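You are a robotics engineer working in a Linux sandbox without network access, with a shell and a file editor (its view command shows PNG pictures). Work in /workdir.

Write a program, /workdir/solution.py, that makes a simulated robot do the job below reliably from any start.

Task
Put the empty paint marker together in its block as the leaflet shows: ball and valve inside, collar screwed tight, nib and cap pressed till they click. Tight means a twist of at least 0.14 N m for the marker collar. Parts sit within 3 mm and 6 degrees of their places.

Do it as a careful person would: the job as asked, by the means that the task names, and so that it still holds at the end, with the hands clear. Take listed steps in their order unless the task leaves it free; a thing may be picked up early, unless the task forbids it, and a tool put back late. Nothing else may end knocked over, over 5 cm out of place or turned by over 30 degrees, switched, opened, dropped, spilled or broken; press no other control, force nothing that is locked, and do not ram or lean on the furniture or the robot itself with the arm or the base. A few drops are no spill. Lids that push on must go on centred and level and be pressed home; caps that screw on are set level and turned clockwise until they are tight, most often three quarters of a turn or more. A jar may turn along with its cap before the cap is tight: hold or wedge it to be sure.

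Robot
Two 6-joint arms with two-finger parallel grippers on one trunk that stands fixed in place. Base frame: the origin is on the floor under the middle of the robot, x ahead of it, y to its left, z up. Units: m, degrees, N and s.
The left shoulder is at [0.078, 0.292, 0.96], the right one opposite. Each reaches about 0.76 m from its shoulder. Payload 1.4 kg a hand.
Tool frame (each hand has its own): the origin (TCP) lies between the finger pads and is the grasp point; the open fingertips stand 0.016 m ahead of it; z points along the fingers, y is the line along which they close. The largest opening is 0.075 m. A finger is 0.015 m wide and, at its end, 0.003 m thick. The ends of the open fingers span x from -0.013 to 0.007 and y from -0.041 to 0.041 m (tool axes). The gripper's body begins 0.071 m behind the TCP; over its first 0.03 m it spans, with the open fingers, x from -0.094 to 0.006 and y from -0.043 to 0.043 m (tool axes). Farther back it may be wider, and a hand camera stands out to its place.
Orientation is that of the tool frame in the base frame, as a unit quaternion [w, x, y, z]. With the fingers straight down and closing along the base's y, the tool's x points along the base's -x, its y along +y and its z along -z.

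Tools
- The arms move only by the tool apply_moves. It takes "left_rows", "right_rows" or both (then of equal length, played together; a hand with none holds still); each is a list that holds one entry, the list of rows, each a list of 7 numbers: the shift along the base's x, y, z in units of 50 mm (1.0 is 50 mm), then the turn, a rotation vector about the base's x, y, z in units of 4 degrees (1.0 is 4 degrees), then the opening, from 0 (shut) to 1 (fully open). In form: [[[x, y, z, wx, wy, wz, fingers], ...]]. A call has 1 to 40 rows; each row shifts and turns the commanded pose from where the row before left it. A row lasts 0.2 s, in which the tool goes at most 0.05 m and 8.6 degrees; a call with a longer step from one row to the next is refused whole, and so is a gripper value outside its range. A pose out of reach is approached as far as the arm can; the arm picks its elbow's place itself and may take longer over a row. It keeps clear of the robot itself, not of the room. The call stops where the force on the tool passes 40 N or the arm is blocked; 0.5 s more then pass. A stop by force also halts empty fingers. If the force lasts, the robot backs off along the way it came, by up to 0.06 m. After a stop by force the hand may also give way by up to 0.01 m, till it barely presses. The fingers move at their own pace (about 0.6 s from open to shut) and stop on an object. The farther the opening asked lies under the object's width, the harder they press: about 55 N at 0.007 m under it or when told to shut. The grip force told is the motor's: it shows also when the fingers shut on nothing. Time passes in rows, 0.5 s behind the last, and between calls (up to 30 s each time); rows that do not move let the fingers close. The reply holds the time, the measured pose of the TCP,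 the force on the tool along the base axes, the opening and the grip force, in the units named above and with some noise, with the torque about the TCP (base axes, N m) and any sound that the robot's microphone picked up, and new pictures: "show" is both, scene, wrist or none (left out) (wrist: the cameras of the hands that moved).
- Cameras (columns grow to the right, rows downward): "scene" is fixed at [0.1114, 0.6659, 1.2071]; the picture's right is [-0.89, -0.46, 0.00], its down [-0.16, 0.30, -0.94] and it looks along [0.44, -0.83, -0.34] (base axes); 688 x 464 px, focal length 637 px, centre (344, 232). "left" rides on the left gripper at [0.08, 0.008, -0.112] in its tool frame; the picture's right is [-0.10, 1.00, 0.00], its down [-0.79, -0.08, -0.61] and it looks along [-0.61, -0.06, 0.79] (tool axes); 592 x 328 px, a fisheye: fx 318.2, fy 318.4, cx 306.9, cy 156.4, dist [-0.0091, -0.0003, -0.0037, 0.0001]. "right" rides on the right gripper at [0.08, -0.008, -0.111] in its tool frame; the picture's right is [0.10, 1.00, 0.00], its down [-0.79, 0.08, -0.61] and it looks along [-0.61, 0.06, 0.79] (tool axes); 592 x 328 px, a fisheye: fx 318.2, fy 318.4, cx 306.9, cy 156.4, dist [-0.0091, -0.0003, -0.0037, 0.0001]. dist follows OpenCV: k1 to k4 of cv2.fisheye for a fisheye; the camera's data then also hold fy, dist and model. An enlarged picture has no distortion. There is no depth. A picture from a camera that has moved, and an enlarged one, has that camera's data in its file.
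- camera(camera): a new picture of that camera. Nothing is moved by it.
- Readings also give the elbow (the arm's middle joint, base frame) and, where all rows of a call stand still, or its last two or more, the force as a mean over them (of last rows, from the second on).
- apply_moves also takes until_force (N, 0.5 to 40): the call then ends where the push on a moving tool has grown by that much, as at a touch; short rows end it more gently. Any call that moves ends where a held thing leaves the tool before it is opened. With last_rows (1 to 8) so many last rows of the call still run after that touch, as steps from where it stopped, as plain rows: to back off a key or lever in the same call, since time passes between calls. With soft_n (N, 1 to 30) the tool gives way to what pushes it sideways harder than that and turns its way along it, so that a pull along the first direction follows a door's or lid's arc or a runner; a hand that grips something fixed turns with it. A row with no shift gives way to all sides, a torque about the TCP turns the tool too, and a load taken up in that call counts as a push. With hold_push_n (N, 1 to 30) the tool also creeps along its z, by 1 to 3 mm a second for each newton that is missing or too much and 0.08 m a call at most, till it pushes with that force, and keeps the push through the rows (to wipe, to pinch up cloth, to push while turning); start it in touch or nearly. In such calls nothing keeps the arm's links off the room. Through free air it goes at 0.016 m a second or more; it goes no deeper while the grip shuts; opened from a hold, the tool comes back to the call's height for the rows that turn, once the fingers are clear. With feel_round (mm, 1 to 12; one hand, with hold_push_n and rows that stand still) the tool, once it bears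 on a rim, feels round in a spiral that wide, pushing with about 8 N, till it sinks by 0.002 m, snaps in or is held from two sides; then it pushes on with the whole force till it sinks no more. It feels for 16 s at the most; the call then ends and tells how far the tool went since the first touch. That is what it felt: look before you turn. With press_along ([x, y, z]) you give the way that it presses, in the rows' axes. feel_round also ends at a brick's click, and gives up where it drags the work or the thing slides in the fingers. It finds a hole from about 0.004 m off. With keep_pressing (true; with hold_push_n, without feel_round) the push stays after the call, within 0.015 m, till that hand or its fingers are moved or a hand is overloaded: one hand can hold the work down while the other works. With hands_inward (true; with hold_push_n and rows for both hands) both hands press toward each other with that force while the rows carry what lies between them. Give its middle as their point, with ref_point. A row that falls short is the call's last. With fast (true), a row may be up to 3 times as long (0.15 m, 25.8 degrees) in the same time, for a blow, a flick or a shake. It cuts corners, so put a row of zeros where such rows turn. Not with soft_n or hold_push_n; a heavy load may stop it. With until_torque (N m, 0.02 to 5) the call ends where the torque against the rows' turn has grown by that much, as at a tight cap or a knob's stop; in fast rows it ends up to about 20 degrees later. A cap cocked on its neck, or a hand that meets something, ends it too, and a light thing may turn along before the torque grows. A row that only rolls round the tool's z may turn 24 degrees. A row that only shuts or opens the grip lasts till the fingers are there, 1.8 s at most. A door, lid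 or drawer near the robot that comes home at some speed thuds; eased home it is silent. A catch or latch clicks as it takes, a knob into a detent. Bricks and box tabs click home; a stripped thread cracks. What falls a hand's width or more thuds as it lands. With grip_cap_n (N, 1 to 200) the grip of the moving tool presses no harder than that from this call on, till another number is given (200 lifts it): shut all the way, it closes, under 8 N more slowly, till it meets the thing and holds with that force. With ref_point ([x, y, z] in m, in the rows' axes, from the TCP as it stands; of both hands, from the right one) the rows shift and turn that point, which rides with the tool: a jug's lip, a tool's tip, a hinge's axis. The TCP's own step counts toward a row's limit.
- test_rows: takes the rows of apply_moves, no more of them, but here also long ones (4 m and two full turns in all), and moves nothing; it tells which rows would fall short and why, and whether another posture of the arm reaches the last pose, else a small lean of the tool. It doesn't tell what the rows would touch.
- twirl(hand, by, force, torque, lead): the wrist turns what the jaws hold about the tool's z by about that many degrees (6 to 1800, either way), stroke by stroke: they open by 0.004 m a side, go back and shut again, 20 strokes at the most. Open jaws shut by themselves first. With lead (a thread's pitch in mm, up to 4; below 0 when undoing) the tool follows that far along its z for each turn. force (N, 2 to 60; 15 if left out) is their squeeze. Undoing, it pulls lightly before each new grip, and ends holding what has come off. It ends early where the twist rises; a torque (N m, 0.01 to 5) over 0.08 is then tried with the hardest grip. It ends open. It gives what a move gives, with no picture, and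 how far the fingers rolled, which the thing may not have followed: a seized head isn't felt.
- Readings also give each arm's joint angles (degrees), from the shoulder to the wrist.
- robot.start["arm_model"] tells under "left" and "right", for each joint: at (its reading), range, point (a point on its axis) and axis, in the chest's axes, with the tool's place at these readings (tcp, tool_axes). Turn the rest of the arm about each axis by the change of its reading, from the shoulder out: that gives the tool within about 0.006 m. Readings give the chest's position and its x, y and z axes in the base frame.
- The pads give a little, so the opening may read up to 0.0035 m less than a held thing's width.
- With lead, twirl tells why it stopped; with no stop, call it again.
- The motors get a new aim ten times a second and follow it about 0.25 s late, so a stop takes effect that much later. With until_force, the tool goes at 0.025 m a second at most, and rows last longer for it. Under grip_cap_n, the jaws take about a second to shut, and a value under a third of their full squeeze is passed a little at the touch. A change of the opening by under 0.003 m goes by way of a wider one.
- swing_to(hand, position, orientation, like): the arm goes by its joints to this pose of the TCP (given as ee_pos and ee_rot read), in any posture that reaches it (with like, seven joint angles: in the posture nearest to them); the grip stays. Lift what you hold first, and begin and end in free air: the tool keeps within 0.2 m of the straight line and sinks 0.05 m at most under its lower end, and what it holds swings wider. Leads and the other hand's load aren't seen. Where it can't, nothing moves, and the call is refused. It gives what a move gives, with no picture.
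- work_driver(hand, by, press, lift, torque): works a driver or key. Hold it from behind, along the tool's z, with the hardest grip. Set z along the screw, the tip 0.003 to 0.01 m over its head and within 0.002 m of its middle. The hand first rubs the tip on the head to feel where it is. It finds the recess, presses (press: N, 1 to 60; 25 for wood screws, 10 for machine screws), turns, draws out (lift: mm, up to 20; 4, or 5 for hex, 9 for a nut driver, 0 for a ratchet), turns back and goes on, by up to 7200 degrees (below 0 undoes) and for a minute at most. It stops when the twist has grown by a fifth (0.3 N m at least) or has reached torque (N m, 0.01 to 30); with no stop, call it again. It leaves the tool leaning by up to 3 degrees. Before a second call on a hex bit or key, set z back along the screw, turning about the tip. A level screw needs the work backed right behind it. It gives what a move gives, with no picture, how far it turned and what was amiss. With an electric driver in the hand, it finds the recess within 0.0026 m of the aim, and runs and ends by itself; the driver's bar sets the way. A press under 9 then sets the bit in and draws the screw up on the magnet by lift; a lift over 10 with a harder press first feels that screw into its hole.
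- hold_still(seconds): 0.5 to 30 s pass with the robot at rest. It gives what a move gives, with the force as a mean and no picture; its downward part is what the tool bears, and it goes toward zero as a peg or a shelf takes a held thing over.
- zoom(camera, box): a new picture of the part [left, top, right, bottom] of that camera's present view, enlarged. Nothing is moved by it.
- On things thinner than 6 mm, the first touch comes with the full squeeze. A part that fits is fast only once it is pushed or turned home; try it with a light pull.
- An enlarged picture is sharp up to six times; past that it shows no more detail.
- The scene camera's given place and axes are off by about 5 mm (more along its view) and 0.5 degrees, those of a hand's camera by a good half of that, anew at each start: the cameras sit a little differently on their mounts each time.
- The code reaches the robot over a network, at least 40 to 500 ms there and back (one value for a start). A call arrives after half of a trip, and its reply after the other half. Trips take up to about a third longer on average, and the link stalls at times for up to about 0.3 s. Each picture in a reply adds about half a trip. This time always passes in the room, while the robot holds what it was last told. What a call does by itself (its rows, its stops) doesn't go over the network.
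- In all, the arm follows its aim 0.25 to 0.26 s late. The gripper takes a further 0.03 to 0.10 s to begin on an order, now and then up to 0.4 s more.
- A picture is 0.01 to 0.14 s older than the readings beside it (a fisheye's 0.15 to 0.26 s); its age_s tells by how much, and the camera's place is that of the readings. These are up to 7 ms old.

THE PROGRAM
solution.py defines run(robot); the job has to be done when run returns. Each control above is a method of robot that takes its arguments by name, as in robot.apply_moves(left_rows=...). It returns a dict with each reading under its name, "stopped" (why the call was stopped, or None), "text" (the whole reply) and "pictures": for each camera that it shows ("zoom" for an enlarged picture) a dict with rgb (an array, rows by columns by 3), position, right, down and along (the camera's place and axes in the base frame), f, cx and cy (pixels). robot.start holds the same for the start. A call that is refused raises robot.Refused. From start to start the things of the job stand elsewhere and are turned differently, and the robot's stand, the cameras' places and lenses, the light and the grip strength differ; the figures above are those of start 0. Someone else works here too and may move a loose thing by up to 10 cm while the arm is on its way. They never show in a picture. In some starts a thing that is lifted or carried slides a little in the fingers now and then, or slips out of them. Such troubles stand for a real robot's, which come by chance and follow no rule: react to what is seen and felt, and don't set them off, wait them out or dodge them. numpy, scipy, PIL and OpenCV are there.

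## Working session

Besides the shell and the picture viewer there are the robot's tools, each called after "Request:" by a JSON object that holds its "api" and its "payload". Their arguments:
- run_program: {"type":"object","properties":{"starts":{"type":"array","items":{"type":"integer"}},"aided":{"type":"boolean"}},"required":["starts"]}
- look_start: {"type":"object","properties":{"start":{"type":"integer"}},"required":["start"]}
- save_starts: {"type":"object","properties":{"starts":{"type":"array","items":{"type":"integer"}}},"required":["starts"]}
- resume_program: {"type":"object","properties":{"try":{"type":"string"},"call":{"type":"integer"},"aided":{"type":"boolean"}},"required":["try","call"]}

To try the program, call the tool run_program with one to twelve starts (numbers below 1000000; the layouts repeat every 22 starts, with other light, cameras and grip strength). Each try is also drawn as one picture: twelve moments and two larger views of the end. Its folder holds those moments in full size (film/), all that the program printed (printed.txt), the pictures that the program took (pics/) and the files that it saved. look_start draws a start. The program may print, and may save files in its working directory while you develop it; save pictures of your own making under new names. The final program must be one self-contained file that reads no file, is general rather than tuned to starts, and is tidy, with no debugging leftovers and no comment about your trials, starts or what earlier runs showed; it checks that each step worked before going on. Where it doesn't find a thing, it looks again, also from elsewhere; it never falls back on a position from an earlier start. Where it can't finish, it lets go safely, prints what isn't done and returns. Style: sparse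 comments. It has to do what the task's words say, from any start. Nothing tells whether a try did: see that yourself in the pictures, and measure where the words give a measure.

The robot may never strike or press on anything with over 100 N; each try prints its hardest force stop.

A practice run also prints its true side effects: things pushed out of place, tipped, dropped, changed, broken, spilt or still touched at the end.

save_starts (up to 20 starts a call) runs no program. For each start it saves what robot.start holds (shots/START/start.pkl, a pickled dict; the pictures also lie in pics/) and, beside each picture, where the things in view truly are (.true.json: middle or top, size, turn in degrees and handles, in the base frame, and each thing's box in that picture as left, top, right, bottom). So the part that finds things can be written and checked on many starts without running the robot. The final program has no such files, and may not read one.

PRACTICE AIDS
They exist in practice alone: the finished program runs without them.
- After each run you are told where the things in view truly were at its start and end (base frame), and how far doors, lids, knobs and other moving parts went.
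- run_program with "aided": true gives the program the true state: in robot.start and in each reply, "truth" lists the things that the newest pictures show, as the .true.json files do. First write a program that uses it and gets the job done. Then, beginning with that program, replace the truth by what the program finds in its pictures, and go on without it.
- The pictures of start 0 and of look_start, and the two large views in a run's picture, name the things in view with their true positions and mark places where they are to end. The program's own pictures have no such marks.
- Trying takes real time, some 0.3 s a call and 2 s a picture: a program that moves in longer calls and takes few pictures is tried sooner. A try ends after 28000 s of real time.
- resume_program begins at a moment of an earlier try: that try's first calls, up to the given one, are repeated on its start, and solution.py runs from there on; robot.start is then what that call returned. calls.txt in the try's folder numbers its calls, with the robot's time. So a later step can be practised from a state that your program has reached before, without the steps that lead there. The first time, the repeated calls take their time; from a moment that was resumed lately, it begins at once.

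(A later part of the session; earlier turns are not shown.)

```bash
cd /workdir && cat dev/arm.py dev/bench.py
```

```text
# ---------------------------------------------------------------- one arm

class Trouble(Exception):
    """A step did not work out."""


def camera_pose(picture):
    u, _, vt = np.linalg.svd(np.array([picture['right'], picture['down'], picture['along']]).T)
    return frame(u @ vt, picture['position'])


@functools.lru_cache(maxsize=None)
def hand_spheres(opening, eye):
    """Spheres (x, y, z, r) that cover the hand; its opening and its camera's y are in mm."""
    z, heel, thick = np.array(FINGER, float)[::-1].T
    rows = []
    for h in (16, 12, 8, 3, -3, -9, -17, -26, -36, -44, -51, -66):
        back, t = np.interp(h, z, heel), np.interp(h, z, thick)
        for x in np.linspace(6, back, int((6 - back) / (4 if h > 0 else 9)) + 1):
            rows += [(x, side * (opening / 2 + y), h, 0) for side in (-1, 1) for y in (0, t)]
    rows += [(x, y, -78, 12) for x in (-84, -64, -44, -24, -4) for y in (-34, -12, 12, 34)]
    rows += [(x, y, -62, 7) for x in range(-90, 1, 15) for y in (-36, 36)]
    rows += [(-44, 0, h, 33) for h in (-105, -130, -155, -180)] + [(-82, y, -100, 16) for y in (-8, 8)]
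    return np.array(rows + [(x, eye * x / 80, -122, 10) for x in range(-5, 70, 14)] + [(87, eye, -122, 17)]) * MM


class Arm:
    """Moves one arm past its joints' friction and keeps a model of where its hand truly is."""

    UNITS, GRAIN = np.repeat([[50 * MM, 4 * DEG], [0.1 * MM, 0.01 * DEG]], 3, 1)
    PLAY = np.array([[0.38, 1.2, 0.8, 0.95, 0.7, 0.65], [0.38, 1.55, 1.3, 1.0, 0.7, 0.7]]) * DEG
    STIFFNESS = np.array([80.0, 80.0, 80.0, 10.0, 10.0, 10.0])
    SCATTER = np.array([0.07, 0.12, 0.14, 0.09, 0.06, 0.06]) * DEG
    BIAS = np.r_[np.array([1.5, 1.0, 1.0, 2.5, 2.0, 2.5]) * DEG, [0.0012] * 3, [0.3 * DEG] * 3, [0.012] * 3,
                 0.02, 0.02, 0.05, 0.05]

    def __init__(self, robot, name):
        start = robot.start
        self.robot, self.name = robot, name
        self.kin = Kinematics(start['arm_model'][name], np.round(start['chest position'], 3))
        self.eye = 8 if name == 'left' else -8
        self.heard, self.shunned, self.in_step = '', [], True
        self.read(start)
        self.command, self.aim = self.kin.fk(self.q), self.q
        self.jaw = self.opening
        self.play, self.kick = self.PLAY.copy(), np.tile([2.4, 1.6, 1.5, 1.5, 1.6, 1.65], (2, 1))
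        self.mount = inv(self.command) @ camera_pose(start['pictures'][name])
        self.bias, self.doubt = np.zeros(len(self.BIAS)), np.diag(self.BIAS ** 2)
        self.checked_at = self.q
        self.load = self.exit = self.mate = None

    def read(self, reply):
        self.q = read_joints(self.kin, reply, self.name)
        self.opening, self.squeeze = reply[self.name + '_opening'], reply[self.name + '_finger_force']
        self.force = np.array(reply.get(self.name + '_mean force', reply[self.name + '_force']))
        self.torque = np.array(reply[self.name + '_torque'])
        self.reply = reply

    def pose(self, q=None, bias=None):
        q, b = self.q if q is None else q, self.bias if bias is None else bias
        sag = np.r_[0, b[15:], 0] * (self.kin.jacobian(q)[1][2] + [0, 0.42, 0.28, 0.06, 0, 0])
        return frame(None, b[12:15]) @ self.kin.fk(q + b[:6] + sag) @ nudge(np.eye(4), b[6:12])

    def rough_joints(self, T):
        b = self.bias
        return self.kin.rough_ik(frame(None, -b[12:15]) @ T @ inv(nudge(np.eye(4), b[6:12]))) - b[:6]

    def reach(self, T, margin):
        """Rough joint readings for a true pose, or None if it is out of reach."""
        q = self.rough_joints(T)
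        return q if self.slack(q) > margin else None

    def joints(self, T):
        goal = T
        for _ in range(4):
            goal = nudge(goal, gap(self.pose(self.rough_joints(goal)), T))
        return np.clip(self.rough_joints(goal), self.kin.low + DEG, self.kin.high - DEG)

    def slack(self, q):
        """How far a posture is from the joints' ends, a straight elbow, a folded wrist and the robot itself."""
        kin = self.kin
        slack = min((q - kin.low).min(), (kin.high - q).min(), (q[2] + kin.bend - 8 * DEG) / 3,
                    (math.pi / 2 - abs(q[4] - math.pi / 2)) / 3)
        return min(slack, self.body_room(q) * DEG / 0.002) if slack > 0 and q[2] > 95 * DEG else slack

    def body_room(self, q):
        """How far the hand is from the space that the robot keeps free round its upper arm and its shelf."""
        T, _, (_, shoulder, elbow, *_) = self.kin.chain(q)
        hand, bone, shelf = hand_spheres(42, self.eye), elbow - shoulder, STAND.pieces[0]
        at = apply(T, hand[:, :3])
        nearest = shoulder + np.clip((at - shoulder) @ bone / (bone @ bone), 0, 1)[:, None] * bone
        return min(np.linalg.norm(at - nearest, axis=1).min() - 0.075,
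                   (np.linalg.norm(at - np.clip(at, shelf.min(0), shelf.max(0)), axis=1) - hand[:, 3]).min() - 0.011)

    def spheres(self, q, opening, load=None, pose=None):
        T, _, p = self.kin.chain(q + self.bias[:6])
        wrist = apply(T, self.kin.wrist)
        links = np.vstack([np.linspace(p[1], p[2], 5)[1:], np.linspace(p[2], p[3], 6)[1:],
                           wrist + 0.06 * unit(p[4] - wrist)]) + self.bias[12:15]
        T = frame(None, self.bias[12:15]) @ T @ nudge(np.eye(4), self.bias[6:12]) if pose is None else pose
        hand = hand_spheres(round(opening / MM), self.eye)
        if load:
            hand = np.vstack([hand, np.pad(apply(load[1], load[0].shape.points[::2]), ((0, 0), (0, 1)))])
        return np.vstack([np.c_[links, np.full(len(links), 0.047)], np.c_[apply(T, hand[:, :3]), hand[:, 3]]])

    def camera_model(self):
        """The camera's pose, how it depends on the biases, and its covariance."""
        C = self.pose() @ self.mount
        H = np.stack([gap(C, self.pose(None, self.bias + d) @ self.mount) / 1e-4
                      for d in np.eye(len(self.bias)) * 1e-4], 1)
        drift = min(np.linalg.norm(self.q - self.checked_at), 0.7)
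        self.doubt[:6, :6] += np.eye(6) * drift * (0.06 * DEG) ** 2
        self.checked_at = self.q
        J = H[:, :6]
        return C, H, H @ self.doubt @ H.T + J @ J.T * (0.04 * DEG) ** 2 + np.diag([1e-8] * 6)

    def correct(self, H, S, shift, info):
        gain = self.doubt @ H.T @ np.linalg.inv(S)
        self.bias = self.bias + gain @ shift
        self.doubt = self.doubt - gain @ (S - np.linalg.inv(np.linalg.inv(S) + info)) @ gain.T

    def send(self, aims, **options):
        """Plays joint aims, one to a row."""
        rows = []
        for q in aims:
            T = self.kin.fk(np.clip(q, self.kin.low + 0.3 * DEG, self.kin.high - 0.3 * DEG))
            d = gap(self.command, T)
            n = int(max(np.linalg.norm(d[:3]) / 0.045, np.linalg.norm(d[3:]) / (8 * DEG))) + 1
            step = np.round(d / n / self.GRAIN) * self.GRAIN
            rows += [[*(step / self.UNITS).tolist(), float(np.clip(self.jaw / FULL, 0, 1))]] * n
            self.command = nudge(self.command, n * step)
        self.aim = aims[-1]
        for i in range(0, len(rows), 40):
            reply = self.robot.apply_moves(**{self.name + '_rows': [rows[i:i + 40]]}, **options)
            self.read(reply)
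            self.mate.read(reply)
            self.heard += str(reply.get('heard', ''))
            trace('sent', self, reply)
            if reply['stopped'] or 'out of reach' in reply['text']:
                self.shunned.append(aims[-1])
                for arm in (self, self.mate):
                    arm.command, arm.aim, arm.in_step = arm.kin.fk(arm.q), arm.q, False
                    arm.resync()
                raise Trouble(f'the {self.name} arm fell short: {reply["stopped"] or "out of reach"}')

    def resync(self):
        """Rows count from the commanded pose, which a stop resets. This gives it a known value again."""
        x, y, z, w = Rotation.from_matrix(self.command[:3, :3]).as_quat().tolist()
        with contextlib.suppress(self.robot.Refused):
            self.read(self.robot.swing_to(hand=self.name, position=self.command[:3, 3].tolist(), orientation=[w, x, y, z],
                                          like=self.reply[self.name + '_joint angles']))
            self.in_step = not self.reply['stopped']

    def lead(self, way):
        """How far each joint's aim has to run ahead of it to move it that way, or to leave it at rest."""
        ahead, behind = self.play
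        return (ahead - behind + np.sign(way) * (ahead + behind)) / 2

    def follow(self, path, rest=True, free=True):
        """Runs along joint waypoints, leading each joint by its dead band, which is learnt from moves in free air."""
        start, aims, way = self.q, [], np.zeros(6)
        for before, q in zip([start] + path, path):
            way = np.where(np.abs(q - before) > 0.02 * DEG, np.sign(q - before), way)
            aims.append(q + self.lead(way))
        self.send(aims + aims[-1:] * 2 + [path[-1] + self.lead(0)] * rest)
        if not self.in_step:
            self.resync()
        elif rest and free:
            short = np.clip((path[-1] - self.q) * way, -0.6 * DEG, 0.6 * DEG)
            for j in np.flatnonzero((path[-1] - start) * way > 0.5 * DEG):
                self.play[int(way[j] < 0), j] += 0.35 * short[j]
            self.play = np.clip(self.play, 0.4 * self.PLAY, 1.6 * self.PLAY)

    def effort(self, q, point):
        """The offsets of the joints' aims that press down on a point with one newton."""
        J = self.kin.jacobian(q + self.bias[:6])[1]
        return J.T @ np.r_[-UP, np.cross(UP, point - self.pose(q)[:3, 3])] / self.STIFFNESS

    def tap(self, dq):
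        """Shifts joints by less than their dead band, with one short pulse."""
        start, rest, side = self.q, self.lead(0), (np.int8(dq < 0), np.arange(6))
        self.send([start + rest + (self.lead(dq) - rest) * self.kick[side] + 1.3 * dq, start + rest])
        share = np.clip((self.q - start) / (dq + 1e-9), 0, 2.5)
        self.kick[side] = np.clip(self.kick[side] + (dq != 0) * 0.13 * (1 - share), 0.9, 3.0)

    def glide(self, T, pace=0.008, **manner):
        """Moves straight to a true pose, at that many metres a row."""
        start = self.pose()
        d = gap(start, T)
        n = int(max(np.linalg.norm(d[:3]) / pace, np.linalg.norm(d[3:]) / (pace * 8))) + 1
        self.sweep([nudge(start, d * t) for t in np.linspace(0, 1, n + 1)[1:]], **manner)

    def sweep(self, poses, **manner):
        self.follow([self.joints(T) for T in poses], **manner)

    def nod(self, rise):
        """Raises or lowers the hand by the shoulder alone, which keeps it from straying sideways."""
        self.follow([self.q + rise / self.kin.jacobian(self.q)[1][2, 1] * np.eye(6)[1]], free=rise > 0)

    def settle(self, T, point, across, height, done=lambda: False):
        """Brings a point of the hand to its place, each time with as few joints as will do."""
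        weight = 1 / np.array([across, across, height] + [1.5 * DEG] * 3)
        tip, lowest = frame(None, point), 0.003
        if self.reach(T, 0.0) is None:
            raise Trouble(f'the {self.name} arm cannot reach its goal')
        for attempt in range(24):
            now = self.pose()
            error = gap(now @ tip, T @ tip)
            # A hand that never gets lower rests on something.
            lowest = np.clip(-error[2], 0, lowest)
            error[2] += lowest * (attempt > 4)
            error *= weight
            size = max(np.linalg.norm(error[:2]), abs(error[2]), np.linalg.norm(error[3:]))
            if size < max(1, attempt / 8) or done():
                trace('settled', self, attempt, error / weight)
                return
            J = self.kin.jacobian(self.q + self.bias[:6])[1]
            J[:3] += np.cross(J[3:].T, now[:3, :3] @ tip[:3, 3]).T
            J *= weight[:, None]
            options = []
            for used in itertools.product((0.0, 1.0), repeat=6):
                A = J * used
                dq = np.linalg.solve(A.T @ A + np.eye(6) / (5 * DEG) ** 2, A.T @ error)
                cost = ((A @ dq - error) ** 2).sum() + ((A * self.SCATTER) ** 2).sum() + dq @ dq / (5 * DEG) ** 2
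                options.append((cost, used, dq))
            dq = min(options[1:])[2]
            if np.abs(dq).max() < 0.7 * DEG and abs(dq[0]) < 0.15 * DEG:
                self.tap(dq)
            else:
                self.follow([self.q + dq])
        trace('settled', self, attempt, error / weight)
        self.shunned.append(self.q)
        self.in_step = False
        raise Trouble(f'the {self.name} hand does not get to its place')

    def grip(self, opening, force=None):
        self.jaw = opening
        self.send([self.aim] * 2, **({} if force is None else {'grip_cap_n': force}))

    def relax(self, opening):
        """Takes the strain out of the joints, then opens the fingers."""
        self.send([self.q + self.lead(0)])
        self.grip(opening, 200)

    def withdraw(self):
        """Lets go and leaves a tight spot by the way that was noted on going in."""
        self.load = None
        if self.exit:
            opening, shift = self.exit
            self.relax(opening)
            self.glide(shifted(self.pose(), shift), 0.006)
            self.exit = None


# ---------------------------------------------------------------- the bench: looking and moving about

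HOME = np.array([-8, 5, 80, 70, 90, 0]) * DEG
BERTH = np.array([0.02, 0.058, 0.035])
UNSEEN_FLOOR = 0.905


def tool_axes(azimuth, tilt):
    """Fingers down, then raised by tilt toward the azimuth, the camera underneath."""
    return rot(azimuth * UP) @ rot([0, math.pi - tilt, 0])


def bearing(v):
    return math.atan2(v[1], v[0])


def wrap(angle, period=2 * math.pi):
    return (angle + period / 2) % period - period / 2


def spacing(a, b):
    """The least distance between two sets of spheres, told up to 0.04 m."""
    for _ in range(2):
        low, high = (b[:, :3] - b[:, 3:]).min(0), (b[:, :3] + b[:, 3:]).max(0)
        a, b = b, a[np.maximum(low - a[:, :3], a[:, :3] - high).max(1) - a[:, 3] < 0.04]
        if not len(b):
            return 0.04
    return min(0.04, (cdist(a[:, :3], b[:, :3]) - a[:, 3:] - b[:, 3]).min())


class Bench:
    def __init__(self, robot):
        self.robot = robot
        self.lenses = robot.start['pictures']
        self.arms = left, right = Arm(robot, 'left'), Arm(robot, 'right')
        left.mate, right.mate = right, left
        self.scene = camera_pose(robot.start['pictures']['scene'])
        self.scene_doubt, self.scene_known = np.eye(6) * 1e-4, False
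        self.table = self.board = self.barrel = self.leaflet = None
        self.places, self.fitted = {}, {}

    def base(self, part):
        return self.barrel @ self.fitted[part.base] if part.base else self.barrel

    def bodies(self, without=()):
        fixed = [(BOARD, self.board), (BARREL, self.barrel), (LEAFLET, self.leaflet)]
        parts = [*self.places.items()] + [(part, self.barrel @ T) for part, T in self.fitted.items()]
        loose = [(part.shape, T) for part, T in parts if part not in without]
        return [(shape, T) for shape, T in fixed + loose if T is not None and shape not in without]

    def obstacles(self, arm, without=(), partner=True):
        """A function that tells how far an arm's spheres stay from things, from the surfaces and from the other arm."""
        solids = []
        for shape, T in self.bodies(without) + [(STAND, np.eye(4))]:
            berth = {STAND: 0.012, LEAFLET: 0.002}.get(shape, 0.0)
            for k, (points, planes) in enumerate(zip(shape.pieces, shape.planes)):
                points, normals = apply(T, points), planes[:, :3] @ T[:3, :3].T
                slab = int(shape is BOARD and k == 0)
                margin = np.array([0.0015, 0.0015, 0]) * slab
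                offsets = planes[:, 3] - normals @ T[:3, 3] - np.abs(planes[:, :3]) @ margin
                solids.append((points.min(0) - margin, points.max(0) + margin, normals.T, offsets, berth, slab))
        low, high = (np.array([s[i] for s in solids]) for i in (0, 1))
        mate = arm.mate
        theirs = mate.spheres(mate.q, mate.opening, mate.load)
        floor = UNSEEN_FLOOR if self.leaflet is None else self.table

        def clearance(spheres):
            p, r = spheres[:, :3], spheres[:, 3]
            least = np.array([0.04, min(0.06, (p[:, 2] - r).min() - floor), 0.1])
            boxes = np.maximum(low - p[:, None], p[:, None] - high).max(-1) - r[:, None]
            for (_, _, normals, offsets, berth, k), box in zip(solids, boxes.T):
                near = box < least[k] + berth
                if near.any():
                    inner = (p[near] @ normals + offsets).max(1) - r[near]
                    least[k] = min(least[k], np.maximum(inner, box[near]).min() - berth)
            if partner:
                least[2] = spacing(spheres, theirs)
            return least
        return clearance

    def route(self, arm, goal, opening):
        """Joint waypoints of a way to a posture that keeps its distance from everything, or None."""
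        clearance = self.obstacles(arm)
        ends = [(q, clearance(arm.spheres(q, opening, arm.load))) for q in (arm.q, goal)]
        slack = min(0.0, arm.slack(arm.q), arm.slack(goal)) - 1e-6

        def clear(q):
            need = np.min([BERTH] + [room + 0.03 * np.abs(q - end).max() for end, room in ends], 0)
            need -= 0.1 * np.abs(need) + 0.001
            return arm.slack(q) > slack and (clearance(arm.spheres(q, opening, arm.load)) > need).all()

        def stretch(a, b):
            steps = np.linspace(a, b, int(np.abs(a - b).max() / (2.5 * DEG)) + 2)
            n = sum(1 for _ in itertools.takewhile(clear, steps[1:]))
            return steps[n], n == len(steps) - 1

        def hints():
            yield from (goal, arm.q)
            for lift, back in ((0.04, 0), (0, 0.05), (0.08, 0.03), (0.03, 0.1), (0.15, 0.05)):
                for q, _ in ends:
                    T = arm.pose(q)
                    yield arm.reach(shifted(T, lift * UP - back * T[:3, 2]), 4 * DEG)
            rng = np.random.default_rng(1)
            for _ in range(120):
                yield rng.dirichlet([0.5] * 3) @ [arm.q, goal, HOME] + rng.normal(size=6) * [12, 12, 18, 20, 20, 20] * DEG
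                for tree in trees:
                    yield tree[rng.integers(len(tree))][-1] + rng.normal(size=6) * rng.integers(2, size=6) * 25 * DEG

        trees = [[arm.q]], [[goal]]
        for i, q in enumerate(hints()):
            if q is None:
                continue
            for tree in (trees[i % 2], trees[1 - i % 2]):
                branch = min(tree, key=lambda way: np.abs(way[-1] - q).sum())
                q, joined = stretch(branch[-1], q)
                tree.append(branch + [q])
            if joined:
                way, short = trees[0][-1] + trees[1][-1][-2::-1], []
                while len(way) > 1:
                    way = way[next(k for k in range(len(way) - 1, 0, -1) if k == 1 or stretch(way[0], way[k])[1]):]
                    short.append(way[0])
                return short
        return None

    def travel(self, arm, goal, opening=None):
        opening = arm.opening if opening is None or arm.load else opening
        way = self.route(arm, goal, max(opening, arm.opening))
        if way is None:
            arm.shunned.append(goal)
            raise Trouble(f'no clear way for the {arm.name} arm')
        if not arm.load:
            arm.jaw = opening
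        path = []
        for a, b in zip([arm.q] + way, way):
            span = max(np.abs(b - a).max() / (5 * DEG), math.dist(arm.pose(a)[:3, 3], arm.pose(b)[:3, 3]) / 0.022)
            if span > 0.01:
                path += [a + (b - a) * (1 - math.cos(t)) / 2 for t in np.linspace(0, math.pi, int(span) + 3)[1:]]
        if path:
            arm.follow(path)

    def go(self, arm, T, opening=None):
        if arm.reach(T, 0.0) is None:
            raise Trouble(f'the {arm.name} arm cannot reach its goal')
        self.travel(arm, arm.joints(T), opening)

    def park(self, *arms):
        away = [arm for arm in arms if np.abs(arm.q - HOME).max() > 3 * DEG]
        if len(away) > 1 and not self.route(away[0], HOME, away[0].opening):
            away.reverse()
        for arm in away:
            self.travel(arm, HOME)

    def hidden(self, eye, target, bodies):
        """The share of a point's surroundings that these bodies hide from an eye."""
        spots = target + np.vstack([np.eye(3), -np.eye(3)[:2]]) * 0.012
        return np.any([shape.hides(apply(inv(T), eye), apply(inv(T), spots), -0.001)
                       for shape, T in [*bodies, (STAND, np.eye(4))]], 0).mean()

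    def vantages(self, arm, target, distance, pitch, azimuth, bodies):
        """Postures from which a hand's camera sees a point past its fingertips and the bodies, the best first."""
        radial = bearing(target - arm.kin.point[0])
        wanted = radial if azimuth is None else azimuth
        options = []
        pitches, aim = (np.arange(15, 86, 10) * DEG, 21 * DEG) if pitch else ([0.0], 14 * DEG)
        for turn, p, d in itertools.product(np.arange(-120, 121, 15) * DEG, pitches, distance + np.array([0, 0.04, 0.09])):
            R = tool_axes(radial + turn, p - aim)
            T = frame(R, target - R @ (arm.mount[:3, 3] + d * np.array([-math.sin(aim), 0, math.cos(aim)])))
            q = arm.reach(T, 5 * DEG)
            if q is not None:
                cost = (wrap(radial + turn - wanted) / 0.7) ** 2 + ((p - pitch) / 0.35) ** 2 + (d - distance) / 0.06
                options.append((cost, len(options), q, T))
        clearance = self.obstacles(arm)
        scored = [(cost + 8 * self.hidden(apply(T, arm.mount[:3, 3]), target, bodies), i, q)
                  for cost, i, q, T in sorted(options)[:100] if (clearance(arm.spheres(q, 0.0)) > BERTH).all()]
        return [q for _, _, q in sorted(scored)]

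    def go_look(self, arm, target, distance, pitch, azimuth=None, bodies=()):
        for q in self.vantages(arm, target, distance, pitch, azimuth, bodies)[:4]:
            if self.route(arm, q, arm.opening):
                self.travel(arm, q, 0.0)
                return True
        return False

    def screens(self, own):
        out = [(STAND, np.eye(4), 0.01)]
        for arm in self.arms:
            out.append((hand_shape(round(arm.opening / MM)), arm.pose(), 0.0012 if arm is own else 0.002))
            if arm is not own:
                links = arm.spheres(arm.q, 0.0)
                shape = Shape()
                for ends in ((0, 3), (3, 8), (8, 9), (-1, -1), (-2, -7)):
                    shape.solid(np.vstack([links[i, :3] + links[i, 3] * BEADS for i in ends]) / MM)
                out.append((shape, np.eye(4), 0.0))
        return out

    def picture(self, arm, target=None, size=0.05, side=0):
        """An enlarged picture round a point or of one side, by a hand's camera or (arm None) the scene camera."""
        name, C = (arm.name, arm.pose() @ arm.mount) if arm else ('scene', self.scene)
        lens = self.lenses[name]
        limit = np.array(lens['rgb'].shape[1::-1], float)
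        middle, half = limit / 2 * (1 + side), limit[1] / 2
        if target is not None:
            local = apply(inv(C), target)
            off = math.hypot(*local[:2]) + 1e-9
            spread = math.atan2(off, local[2]) / off if arm else 1 / local[2]
            middle = np.array([lens['cx'], lens['cy']]) + lens['f'] * spread * local[:2]
            half = np.clip(lens['f'] * math.atan(size / np.linalg.norm(local)), limit[0] / 14, half)
        middle = np.clip(middle, half, limit - half)
        reply = self.robot.zoom(camera=name, box=[float(b) for b in (*(middle - half), *(middle + half))])
        self.arms[0].heard += str(reply.get('heard', ''))
        return View(reply['pictures']['zoom'], C, self.screens(arm))

    def overview(self, arm):
        if arm:
            return self.picture(arm)
        return View(self.robot.camera(camera='scene')['pictures']['scene'], self.scene, self.screens(None))

    def register(self, arm, view):
        """Fits a picture's camera pose to the board, and learns the arm's true pose from it."""
        C, H, S = arm.camera_model() if arm else (self.scene, None, self.scene_doubt)
        view.pose = C
        ray = C[:3, :3] @ unit(np.r_[view.size / 2 - view.centre, view.f])
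        lever = np.c_[np.eye(3), np.cross(np.eye(3), ray * (C[2, 3] - self.table) / max(-ray[2], 0.4)).T]
        spread = math.sqrt(np.linalg.eigvalsh(lever @ S @ lever.T)[-1]) + 0.0004
        fits = []
        for wide in (3, 6, 10):
            fits.append(fit_edges([(view, BOARD, lambda x: C @ inv(nudge(C, x)) @ self.board)], S, wide * spread,
                                  self.bodies(), 2 + (wide * spread > 0.005)))
            if fits[-1].support[0] > 0.75 or fits[-1].counts[0] < 60:
                break
        fit = max(fits, key=mean_support)
        trace('registered', arm, view, fit)
        if mean_support(fit) < 0.52:
            return False
        view.pose = nudge(C, fit.x)
        if arm:
            arm.correct(H, S, fit.x, fit.info)
        else:
            self.scene, self.scene_known = view.pose, True
            self.scene_doubt = np.linalg.inv(np.linalg.inv(S) + fit.info) + np.eye(6) * 1e-8
        return True

    def anchor(self, arm, view):
        """Registers a picture whose pose is only roughly known."""
        seen, support = locate_board(view, self.board[2, 3] + np.arange(-0.03, 0.031, 0.015), bearing(self.board[:3, 0]))
        if support < 0.6 or math.dist(seen[:3, 3], self.board[:3, 3]) > (0.12 if arm else 0.06):
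            return False
        true = self.board @ inv(seen) @ view.pose
        if arm:
            arm.doubt = np.diag(arm.BIAS ** 2)
            for _ in range(2):
                C, H, S = arm.camera_model()
                arm.correct(H, S, gap(C, true), np.zeros((6, 6)))
        else:
            self.scene, self.scene_doubt, self.scene_known = true, np.eye(6) * 1e-4, False
        return self.register(arm, view)

    def look(self, arm, target=None, size=0.05):
        view = self.picture(arm, target, size)
        view.known = self.register(arm, view)
        return view

    def set_board(self, seen):
        self.board = level(*seen[:3, 3], bearing(seen[:3, 0]))
        self.barrel, self.table = self.board.copy(), seen[2, 3] - 0.018

    def find_fingers(self, arm):
        """Finds where the camera sits on the hand, from the fingers at three openings."""
        shots = []
        for opening in (75, 30, 10):
            arm.grip(opening * MM)
            view = self.picture(arm, apply(arm.pose(), (-0.01, 0, 0)), 0.06)
            view.pose, view.screens = arm.mount, []
            shots.append((view, finger_edges(opening)))
        for start in [np.zeros(3), *BEADS * 0.006]:
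            T = frame(None, start)
            for reach in (0.012, 0.004, 0.001):
                fit = fit_edges([(*shot, functools.partial(nudge, T)) for shot in shots], [0.005] * 3 + [0.002] * 3, reach)
                T = nudge(T, fit.x)
            if mean_support(fit) > 0.68:
                arm.mount = inv(T) @ arm.mount
                return True
        return False
```

```bash
cd /workdir && cat dev/survey.py dev/plan.py
```

```text
# ---------------------------------------------------------------- getting to know the bench

class Scout:
    # Rounds of viewpoints: x and y on the board, distance, pitch, turn from straight ahead.
    STATIONS = (((-0.12, 0, 0.34, 28, -25), (0.12, 0, 0.34, 28, 25), (0, 0, 0.27, 58, 30), (0, 0, 0.27, 52, -30)),
                ((-0.16, -0.05, 0.32, 25, 20), (0.16, -0.05, 0.32, 25, -20), (0.1, 0.05, 0.27, 45, 0), (-0.1, 0.05, 0.27, 45, 0)),
                ((-0.2, 0, 0.4, 40, 0), (0, -0.14, 0.38, 18, 0), (0.2, 0, 0.4, 40, 0), (0, 0.06, 0.28, 20, 0)))

    def __init__(self, bench):
        self.bench, self.rounds, self.misses, self.usual = bench, 0, [], None

    def lookouts(self):
        """Yields each eye once it overlooks the table: the scene camera (None), then the hands from high up."""
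        bench = self.bench
        bench.park(*bench.arms)
        yield None
        for y, arm in itertools.product((0, 0.12, -0.12, 0.25, -0.25), bench.arms):
            bench.park(arm.mate)
            if bench.go_look(arm, np.array([0.5, y, 0.75]), 0.47, 35 * DEG):
                yield arm

    def find_board(self):
        """The board's pose, once two pictures agree on it."""
        found = []
        for eye in self.lookouts():
            T, support = locate_board(self.bench.overview(eye), np.arange(0.68, 0.85, 0.02))
            if support > 0.65:
                for d in sorted((gap(T, other) for other in found), key=lambda d: d[:3] @ d[:3]):
                    if np.linalg.norm(d[:3]) < 0.025 * len(found) and abs(d[5]) < 12 * DEG:
                        return nudge(T, d / 2)
                found.append(T)
        raise Trouble('the board was not found')

    def find_leaflet(self):
        bench = self.bench
        for eye in self.lookouts():
            halves = self.panorama(eye)
            for view in halves and [bench.overview(eye), *halves]:
                T, support = locate_leaflet(view, bench.table, bench.bodies())
                trace('note', 'leaflet', eye and eye.name, support)
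                if support > 0.65:
                    return T
        raise Trouble('the leaflet was not found')

    def find_hand(self, arm):
        bench, middle = self.bench, self.bench.board[:3, 3]
        bench.park(arm.mate)
        for pitch, turn in ((35, 0), (20, 30), (45, -30), (45, 20)):
            bench.go_look(arm, middle, 0.42, pitch * DEG, bearing(middle - arm.kin.point[0]) + turn * DEG)
            if bench.find_fingers(arm) and bench.anchor(arm, bench.picture(arm)):
                return
        raise Trouble(f'the {arm.name} hand could not be placed by its camera')

    def track(self):
        """Follows the board and the leaflet if they have slid a little. Tells how well they fit the scene camera's picture."""
        bench, found = self.bench, []
        for shape, T in ((BOARD, bench.board), (LEAFLET, bench.leaflet)):
            view = bench.picture(None, apply(T, shape.pieces[0].mean(0)), 0.25)
            seen, fit = refine([view], shape, T, [0.004, 0.004, 1e-5, 1e-5, 1e-5, 0.02], (0.015, 0.003), bench.bodies())
            found.append((seen if mean_support(fit) > 0.55 else T, mean_support(fit)))
        (board, bench.leaflet), supports = zip(*found)
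        trace('note', 'track', gap(bench.board, board) * 1000, supports)
        bench.set_board(board)
        return np.array(supports)

    def panorama(self, eye):
        """The two halves of an eye's view, or nothing if the board is not made out in it."""
        bench = self.bench
        view = bench.picture(eye, *([] if eye else [bench.board[:3, 3], 0.25]))
        if not (bench.register(eye, view) or bench.anchor(eye, view)):
            return []
        halves = [bench.picture(eye, side=side) if eye else bench.picture(None, apply(bench.board, (0.14 * side, 0, 0)), 0.2)
                  for side in (-1, 1)]
        for half in halves:
            half.pose = view.pose
        return halves

    def tour(self, arm):
        bench, views = self.bench, []
        bench.park(arm.mate)
        for x, y, distance, pitch, turn in self.STATIONS[self.rounds % len(self.STATIONS)]:
            target = apply(bench.board, (x, y, 0))
            azimuth = bearing(target - arm.kin.point[0]) + turn * DEG
            if bench.go_look(arm, target, distance, pitch * DEG, azimuth, [(LEAFLET, bench.leaflet)]):
                views += self.panorama(arm)
        return views

    def prepare(self):
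        bench = self.bench
        self.usual = bench.board = bench.leaflet = None
        bench.places = {}
        bench.set_board(self.find_board())
        trace('note', 'board', bench.board[:3, 3] * 1000, bearing(bench.board[:3, 0]) / DEG)
        for arm in bench.arms:
            self.find_hand(arm)
        bench.leaflet = self.find_leaflet()
        self.search()
        self.usual = self.track() if bench.scene_known else np.zeros(2)

    def search(self):
        bench = self.bench
        views = [view for arm in bench.arms for view in self.tour(arm)]
        bench.park(*bench.arms)
        views += self.panorama(None)
        bench.places = {}
        bench.leaflet = refine(views, LEAFLET, bench.leaflet, [0.01, 0.01, 0.001, 0.003, 0.003, 0.03], (0.012, 0.003), bench.bodies(), 14.0)[0]
        bench.places = detect(views, bench.board, bench.bodies(), [p for p in PARTS if p not in bench.fitted], self.misses)
        self.rounds += 1
        trace('note', 'barrel', agreement(views, BARREL, bench.barrel, bench.bodies()))
        if agreement(views, BARREL, bench.barrel, bench.bodies()) < 0.35:
            raise Trouble('the barrel is not seen in its block')

    def in_place(self):
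        """Tells whether the board and the leaflet still stand where they did."""
        bench = self.bench
        bench.park(*bench.arms)
        bench.barrel = bench.board.copy()
        if bench.scene_known and self.usual[0] > 0.6:
            return (self.track() > self.usual - 0.3).all()
        return any(bench.look(eye).known for eye in itertools.islice(self.lookouts(), 1, 4))

    def review(self):
        """Searches anew if anything is missed in its place."""
        bench = self.bench
        if self.usual is None or not self.in_place():
            return self.prepare()
        for part, T in bench.places.items() if bench.scene_known else ():
            view = bench.picture(None, apply(T, part.middle))
            if view.sees(apply(T, part.shape.points), bench.bodies([part])).mean() > 0.7:
                support = rest_fit([view], part, T, bench.bodies(), (0.006, 0.002, 0.001))[1]
                trace('note', 'review', part.name, support)
                if support < 0.35:
                    return self.search()

    def inspect(self, part):
        """Looks at a part closely from two sides and, if it lies, along its length. Tells whether it is there."""
        bench, views = self.bench, []
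        T = bench.places[part]
        arm = min(bench.arms, key=lambda a: math.dist(a.kin.point[0], T[:3, 3]))
        bench.park(arm.mate)
        radial = bearing(T[:3, 3] - arm.kin.point[0])

        def close_look(pitch, turn):
            middle = apply(T, part.middle)
            if bench.go_look(arm, middle, 0.2, pitch * DEG, radial + turn, bench.bodies([part])):
                bench.look(arm)
                views.append(bench.look(arm, middle, 0.048))
                views[-1].tints = tints(views[-1], bench.board, bench.bodies([BOARD, *bench.places]))
            return sightings(views, bench.board, bench.bodies([part]), part, apply(inv(bench.board), middle))

        close_look(20, -0.6)
        found = close_look(45, 0.6)
        if found and abs(found[0].pose[2, 2]) < 0.9:
            T = found[0].pose
            found = close_look(58, wrap(bearing(T[:3, 2]) - radial, math.pi))
        trace('note', 'inspect', part.name, len(views), [np.r_[s.score, s.support, s.pose[2, 2]] for s in found[:3]])
        if found and found[0].support > 0.52 and found[0].score > 0.85:
            bench.places[part] = found[0].pose
            return True
        self.misses.append((part, apply(T, part.middle)))
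        return False

    def locate(self, part):
        for searches in itertools.count():
            if part in self.bench.places and self.inspect(part):
                return self.bench.places[part]
            if searches == 2:
                raise Trouble(f'the {part.name} was not found')
            self.search()


# ---------------------------------------------------------------- choosing grasps

Grasp = collections.namedtuple('Grasp', 'arm hold width gape away')
PINCHES = (((0, 0, 0.009), 0.0), ((0, 0, 0.0122), 1.0), ((0.0025, 0, 0.0125), 1.5), ((-0.003, 0, 0.0125), 1.5))
TIPS = (0, 0, 0.0105)
TURN_AT, TURN_GAPE = 0.13, 0.033
LEAD = 0.0025 / (2 * math.pi)


def holding(height, yaw, tilt, pinch=PINCHES[0][0]):
    """The tool's pose in the frame of a part that it pinches at that height."""
    return frame(tool_axes(yaw, tilt), height * UP) @ frame(None, -np.array(pinch))


def strain(arm, T):
    """A cost for the posture at a pose: small in the middle of the arm's reach, infinite outside."""
    q = arm.reach(T, 3 * DEG)
    if q is None:
        return math.inf
    failures = sum(np.abs(q - other).max() < 25 * DEG for other in arm.shunned)
    return (6 * DEG / arm.slack(q)) ** 2 + 0.3 * (q[4] - math.pi / 2) ** 2 + 0.15 * q[5] ** 2 + 2.5 * failures


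def level_frame(part, T):
    """The same place, with a round part's x axis turned as far up as it goes."""
    if part is BALL:
        return frame(None, apply(T, part.waist * UP) - part.waist * UP)
    if part is NIB or abs(T[2, 2]) > 0.9:
        return T
    y = unit(np.cross(T[:3, 2], UP))
    return frame(np.c_[np.cross(y, T[:3, 2]), y, T[:3, 2]], T[:3, 3])


def holds(part, T):
    """(cost, tool pose in the part's frame) of the grasps that leave the part's foot free."""
    base = inv(T) @ level_frame(part, T)
    for yaw, tilt, (pinch, cost) in itertools.product(range(0, 360, 90 if part is NIB else 15), range(-75, 96, 5), PINCHES):
        yield cost + ((tilt - 22) / 45) ** 2, base @ holding(part.waist, yaw * DEG, tilt * DEG, pinch)


def handles(part, T):
    """The same for the grasps that only serve to carry it elsewhere."""
    lying = abs(T[2, 2]) < 0.9
    ahead = bearing(T[:3, 2 * lying])
    heights = part.length / 2, part.waist, part.length / 5
    for yaw, skew, tilt, (pinch, cost) in itertools.product(range(0, 360, 90), (0, -10, 10), range(-40, 60, 6), PINCHES):
        endwise = lying and yaw % 180 > 0
        for height in heights[:1] if endwise else heights[part is COLLAR:]:
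            tool = shifted(holding(0, ahead + (yaw + skew) * DEG, tilt * DEG, pinch), apply(T, height * UP))
            yield cost + 3 * endwise + abs(skew) / 5, inv(T) @ tool


def girth(part, hold):
    """How wide the part is between the pads."""
    height = apply(hold, TIPS)[2]
    near = [p for p in part.shape.pieces if p[:, 2].min() - 0.006 < height < p[:, 2].max() + 0.006 or abs(hold[2, 1]) > 0.7]
    return float(np.ptp(np.vstack(near) @ hold[:3, 1]))


class Planner:
    def __init__(self, bench):
        self.bench = bench

    def way_in(self, arm, T, width, room):
        """The opening and the shift with which the hand can come to a grasp, and a cost for tightness."""
        def leeway(shift, gape):
            pose = shifted(T, shift)
            q = arm.reach(pose, 2 * DEG)
            if q is None:
                return 0.0
            spheres = arm.spheres(q, gape, pose=pose)
            spheres[:, 3] += np.clip(0.1 * (np.linalg.norm(spheres[:, :3] - T[:3, 3], axis=1) - 0.03), 0, 0.006)
            things, floor, _ = room(spheres)
            return things * (things > 0.0015 and floor > 0.0003)

        for spare in (0.016, 0.01, 0.006):
            gape = min(width + spare, FULL)
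            there = leeway(np.zeros(3), gape)
            for way in (unit(UP - T[:3, 2]), UP, -T[:3, 2]) if there else ():
                away = 0.06 / max(way[2], 0.6) * way
                least = min(there, *(leeway(k * away, gape) for k in (0.18, 0.45, 1)))
                if least:
                    return gape, away, 0.004 / min(least, 0.01) + (0.016 / spare - 1) * 1.5
        return None

    def best(self, options, check):
        """The cheapest of (cost, ...) options once check has added its own cost or refused."""
        best = math.inf, None
        for cost, *option in sorted(options, key=lambda o: o[0])[:1500]:
            if cost + 0.4 >= best[0]:
                break
            extra, result = check(*option) or (math.inf, None)
            best = min(best, (cost + extra, result), key=lambda b: b[0])
        return best

    def goals(self, part):
        """Poses in which the part enters the marker."""
        base = self.bench.base(part)
        return [base @ level(0, 0, part.entry, yaw * DEG) for yaw in range(0, 360, 180 if part is NIB else 15)]

    def delivery(self, arm, part, hold, room):
        def check(goal):
            least = 1.0
            for rise in (0, part.hover + 0.018, -min(part.entry - part.seat, part.waist)):
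                q = arm.reach(shifted(goal @ hold, rise * UP), 2 * DEG)
                if q is None:
                    return None
                least = min(least, *room(arm.spheres(q, 0.04)))
            return (0.008 / min(least, 0.02), goal) if least > 0.008 else None
        return self.best([(strain(arm, shifted(goal @ hold, 0.01 * UP)), goal) for goal in self.goals(part)], check)

    def usable(self, T, candidates):
        """Those grasps, for either arm, in which the hand points down and stays above the table."""
        hand = hand_spheres(30, 0)
        for cost, hold in candidates:
            tool = T @ hold
            if tool[2, 2] < -0.3 and abs(tool[2, 1]) < 0.6 and (apply(tool, hand[:, :3])[:, 2] - hand[:, 3]).min() > self.bench.table:
                yield from ((cost + 8 * tool[2, 1] ** 2, arm, hold) for arm in self.bench.arms)

    def deliverable(self, part, T):
        """The grasps on a part that rests like this with which it could be put in."""
        bench, known, options = self.bench, {}, []
        beside = {arm: bench.obstacles(arm, [part, BARREL, *bench.fitted], False) for arm in bench.arms}
        for cost, arm, hold in self.usable(T, holds(part, T)):
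            key = arm, *hold[2, :3].round(2), *hold[0, :3].round(2) * (part is NIB)
            if key not in known:
                known[key] = self.delivery(arm, part, hold, beside[arm])[0]
            if known[key] < math.inf:
                options.append((cost + known[key], arm, hold))
        return options

    def choose(self, part, T, options):
        """The cost of the best grasp among the options that the hand can get to, and that grasp."""
        rooms = {arm: self.bench.obstacles(arm, [part], False) for arm in self.bench.arms}

        def check(arm, hold):
            width = girth(part, hold)
            way = self.way_in(arm, T @ hold, width, rooms[arm])
            blind = self.bench.hidden(apply(T @ hold, arm.mount[:3, 3]), apply(T, part.middle), self.bench.bodies([part]))
            return way and (way[2] + 4 * blind, Grasp(arm, hold, width, *way[:2]))
        return self.best([(cost + strain(arm, T @ hold), arm, hold) for cost, arm, hold in options], check)

    def free_spots(self, part):
        bench = self.bench
        room = bench.obstacles(bench.arms[0], [part], False)
        for x, y in itertools.product(np.arange(-0.32, 0.33, 0.04), (-0.16, -0.135, -0.11, -0.025, 0.025)):
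            floor = floor_at(lattice(0.035, 0.035) + (x, y, 0))
            spot = apply(bench.board, (x, y, floor[0]))
            if np.ptp(floor) == 0 and room(np.array([[*spot, 0.03]]))[0] > 0.025:
                yield spot

    def detour(self, part, T, onward):
        """A grasp on a part, a new place where one of the onward grasps is easy, and the way to set it down there."""
        carries = list(self.usable(T, handles(part, T)))
        anchor = np.r_[apply(T, part.middle)[:2], apply(T, part.shape.points)[:, 2].min()]
        places = [level(*spot, yaw * DEG) @ shifted(T, -anchor) for spot in self.free_spots(part) for yaw in range(0, 360, 20)]
        likely = sorted(onward, key=lambda o: o[0])[:20]
        firsts = [self.choose(part, T, [c for c in carries if c[1] is arm]) for arm in self.bench.arms]
        for _, grasp in sorted(firsts, key=lambda f: f[0]):
            def check(place):
                landing = self.choose(part, place, [(0, grasp.arm, grasp.hold)])[1]
                return landing and self.choose(part, place, likely)[1] and (0, (grasp, place, landing))
            options = [(strain(grasp.arm, place @ grasp.hold), place) for place in places] if grasp and likely else []
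            options = [(0.5 * cost + min(c + strain(arm, place @ hold) for c, arm, hold in likely), place)
                       for cost, place in options if cost < math.inf]
            plan = self.best(options, check)[1]
            if plan:
                return plan
        return None

    def postures(self, arm, poses, opening):
        """For each pose (cost, the arm's spheres), or None where it is out of reach or too near to something."""
        room = self.bench.obstacles(arm, [BARREL, *self.bench.fitted], False)
        for T in poses:
            cost = strain(arm, T)
            spheres = arm.spheres(arm.reach(T, 0), opening) if cost < 5 else None
            yield (cost, spheres) if cost < 5 and room(spheres).min() > 0.006 else None

    def twist(self):
        """Who holds the barrel and how, and who turns the collar: at which tilt, from which yaw to which."""
        barrel, yaws, options = self.bench.barrel, np.arange(-130, 131, 10) * DEG, []
        grips = [holding(height * MM, yaw * DEG, tilt * DEG, TIPS)
                 for height in (50, 62, 72) for yaw in range(0, 360, 6) for tilt in (-70, -62, -54, -47, 70, 77)]
        for turner in self.bench.arms:
            holder = turner.mate
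            ahead = bearing(barrel[:3, 3] - turner.kin.point[0]) - bearing(barrel[:3, 0])
            turns = {tilt: list(self.postures(turner, [barrel @ holding(TURN_AT, ahead + y, tilt, TIPS) for y in yaws], TURN_GAPE))
                     for tilt in np.array([-30, -15, 0, 15, 30, 45, 57, 68, 78]) * DEG}
            fronts = self.postures(holder, [barrel @ T for T in grips], 0.027)
            backs = self.postures(holder, [barrel @ shifted(T, -0.035 * T[:3, 2]) for T in grips], 0.042)
            for T, front, back in zip(grips, fronts, backs):
                for tilt, stances in turns.items() if front and back else ():
                    run = []
                    for yaw, stance in zip(ahead + yaws, stances):
                        room = spacing(stance[1], front[1]) if stance else 0
                        run = run[-11:] + [stance[0] + (0.02 / room) ** 2] if room > 0.007 else []
                        for n in range(3, len(run) + 1):
                            cost = 12 / (n - 1) + sum(run[-n:]) / n + 0.5 * front[0] + abs(tilt)
                            options.append((cost, holder, T, turner, tilt, yaw, yaw - (n - 1) * 10 * DEG))
        if not options:
            raise Trouble('found no way to hold the barrel while the collar is turned')
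        trace('note', 'twist cost', min(o[0] for o in options))
        return min(options, key=lambda o: o[0])[1:]

    def pressing(self, part):
        """The grasp on a part in the marker with which an arm gives way least as it presses down."""
        bench, options = self.bench, []
        T = bench.barrel @ bench.fitted[part]
        for arm, yaw, tilt in itertools.product(bench.arms, range(0, 360, 90 if part is NIB else 15), range(-30, 55, 3)):
            hold = holding(part.waist, yaw * DEG, tilt * DEG)
            q = arm.reach(T @ hold, 3 * DEG)
            if q is not None and arm.reach(shifted(T @ hold, 0.03 * UP), 4 * DEG) is not None:
                give = 25 * arm.effort(q, T[:3, 3]) / (10 * DEG)
                options.append((2 * give[3:] @ give[3:] + strain(arm, T @ hold), arm, hold, girth(part, hold)))
        rooms = {arm: bench.obstacles(arm, [BARREL, *bench.fitted], False) for arm in bench.arms}

        def check(arm, hold, width):
            if rooms[arm](arm.spheres(arm.reach(T @ hold, 0), width + 0.012)).min() > 0.01:
                return 0, Grasp(arm, hold, width, width + 0.012, 0.03 * UP)
        return self.best(options, check)[1]
```

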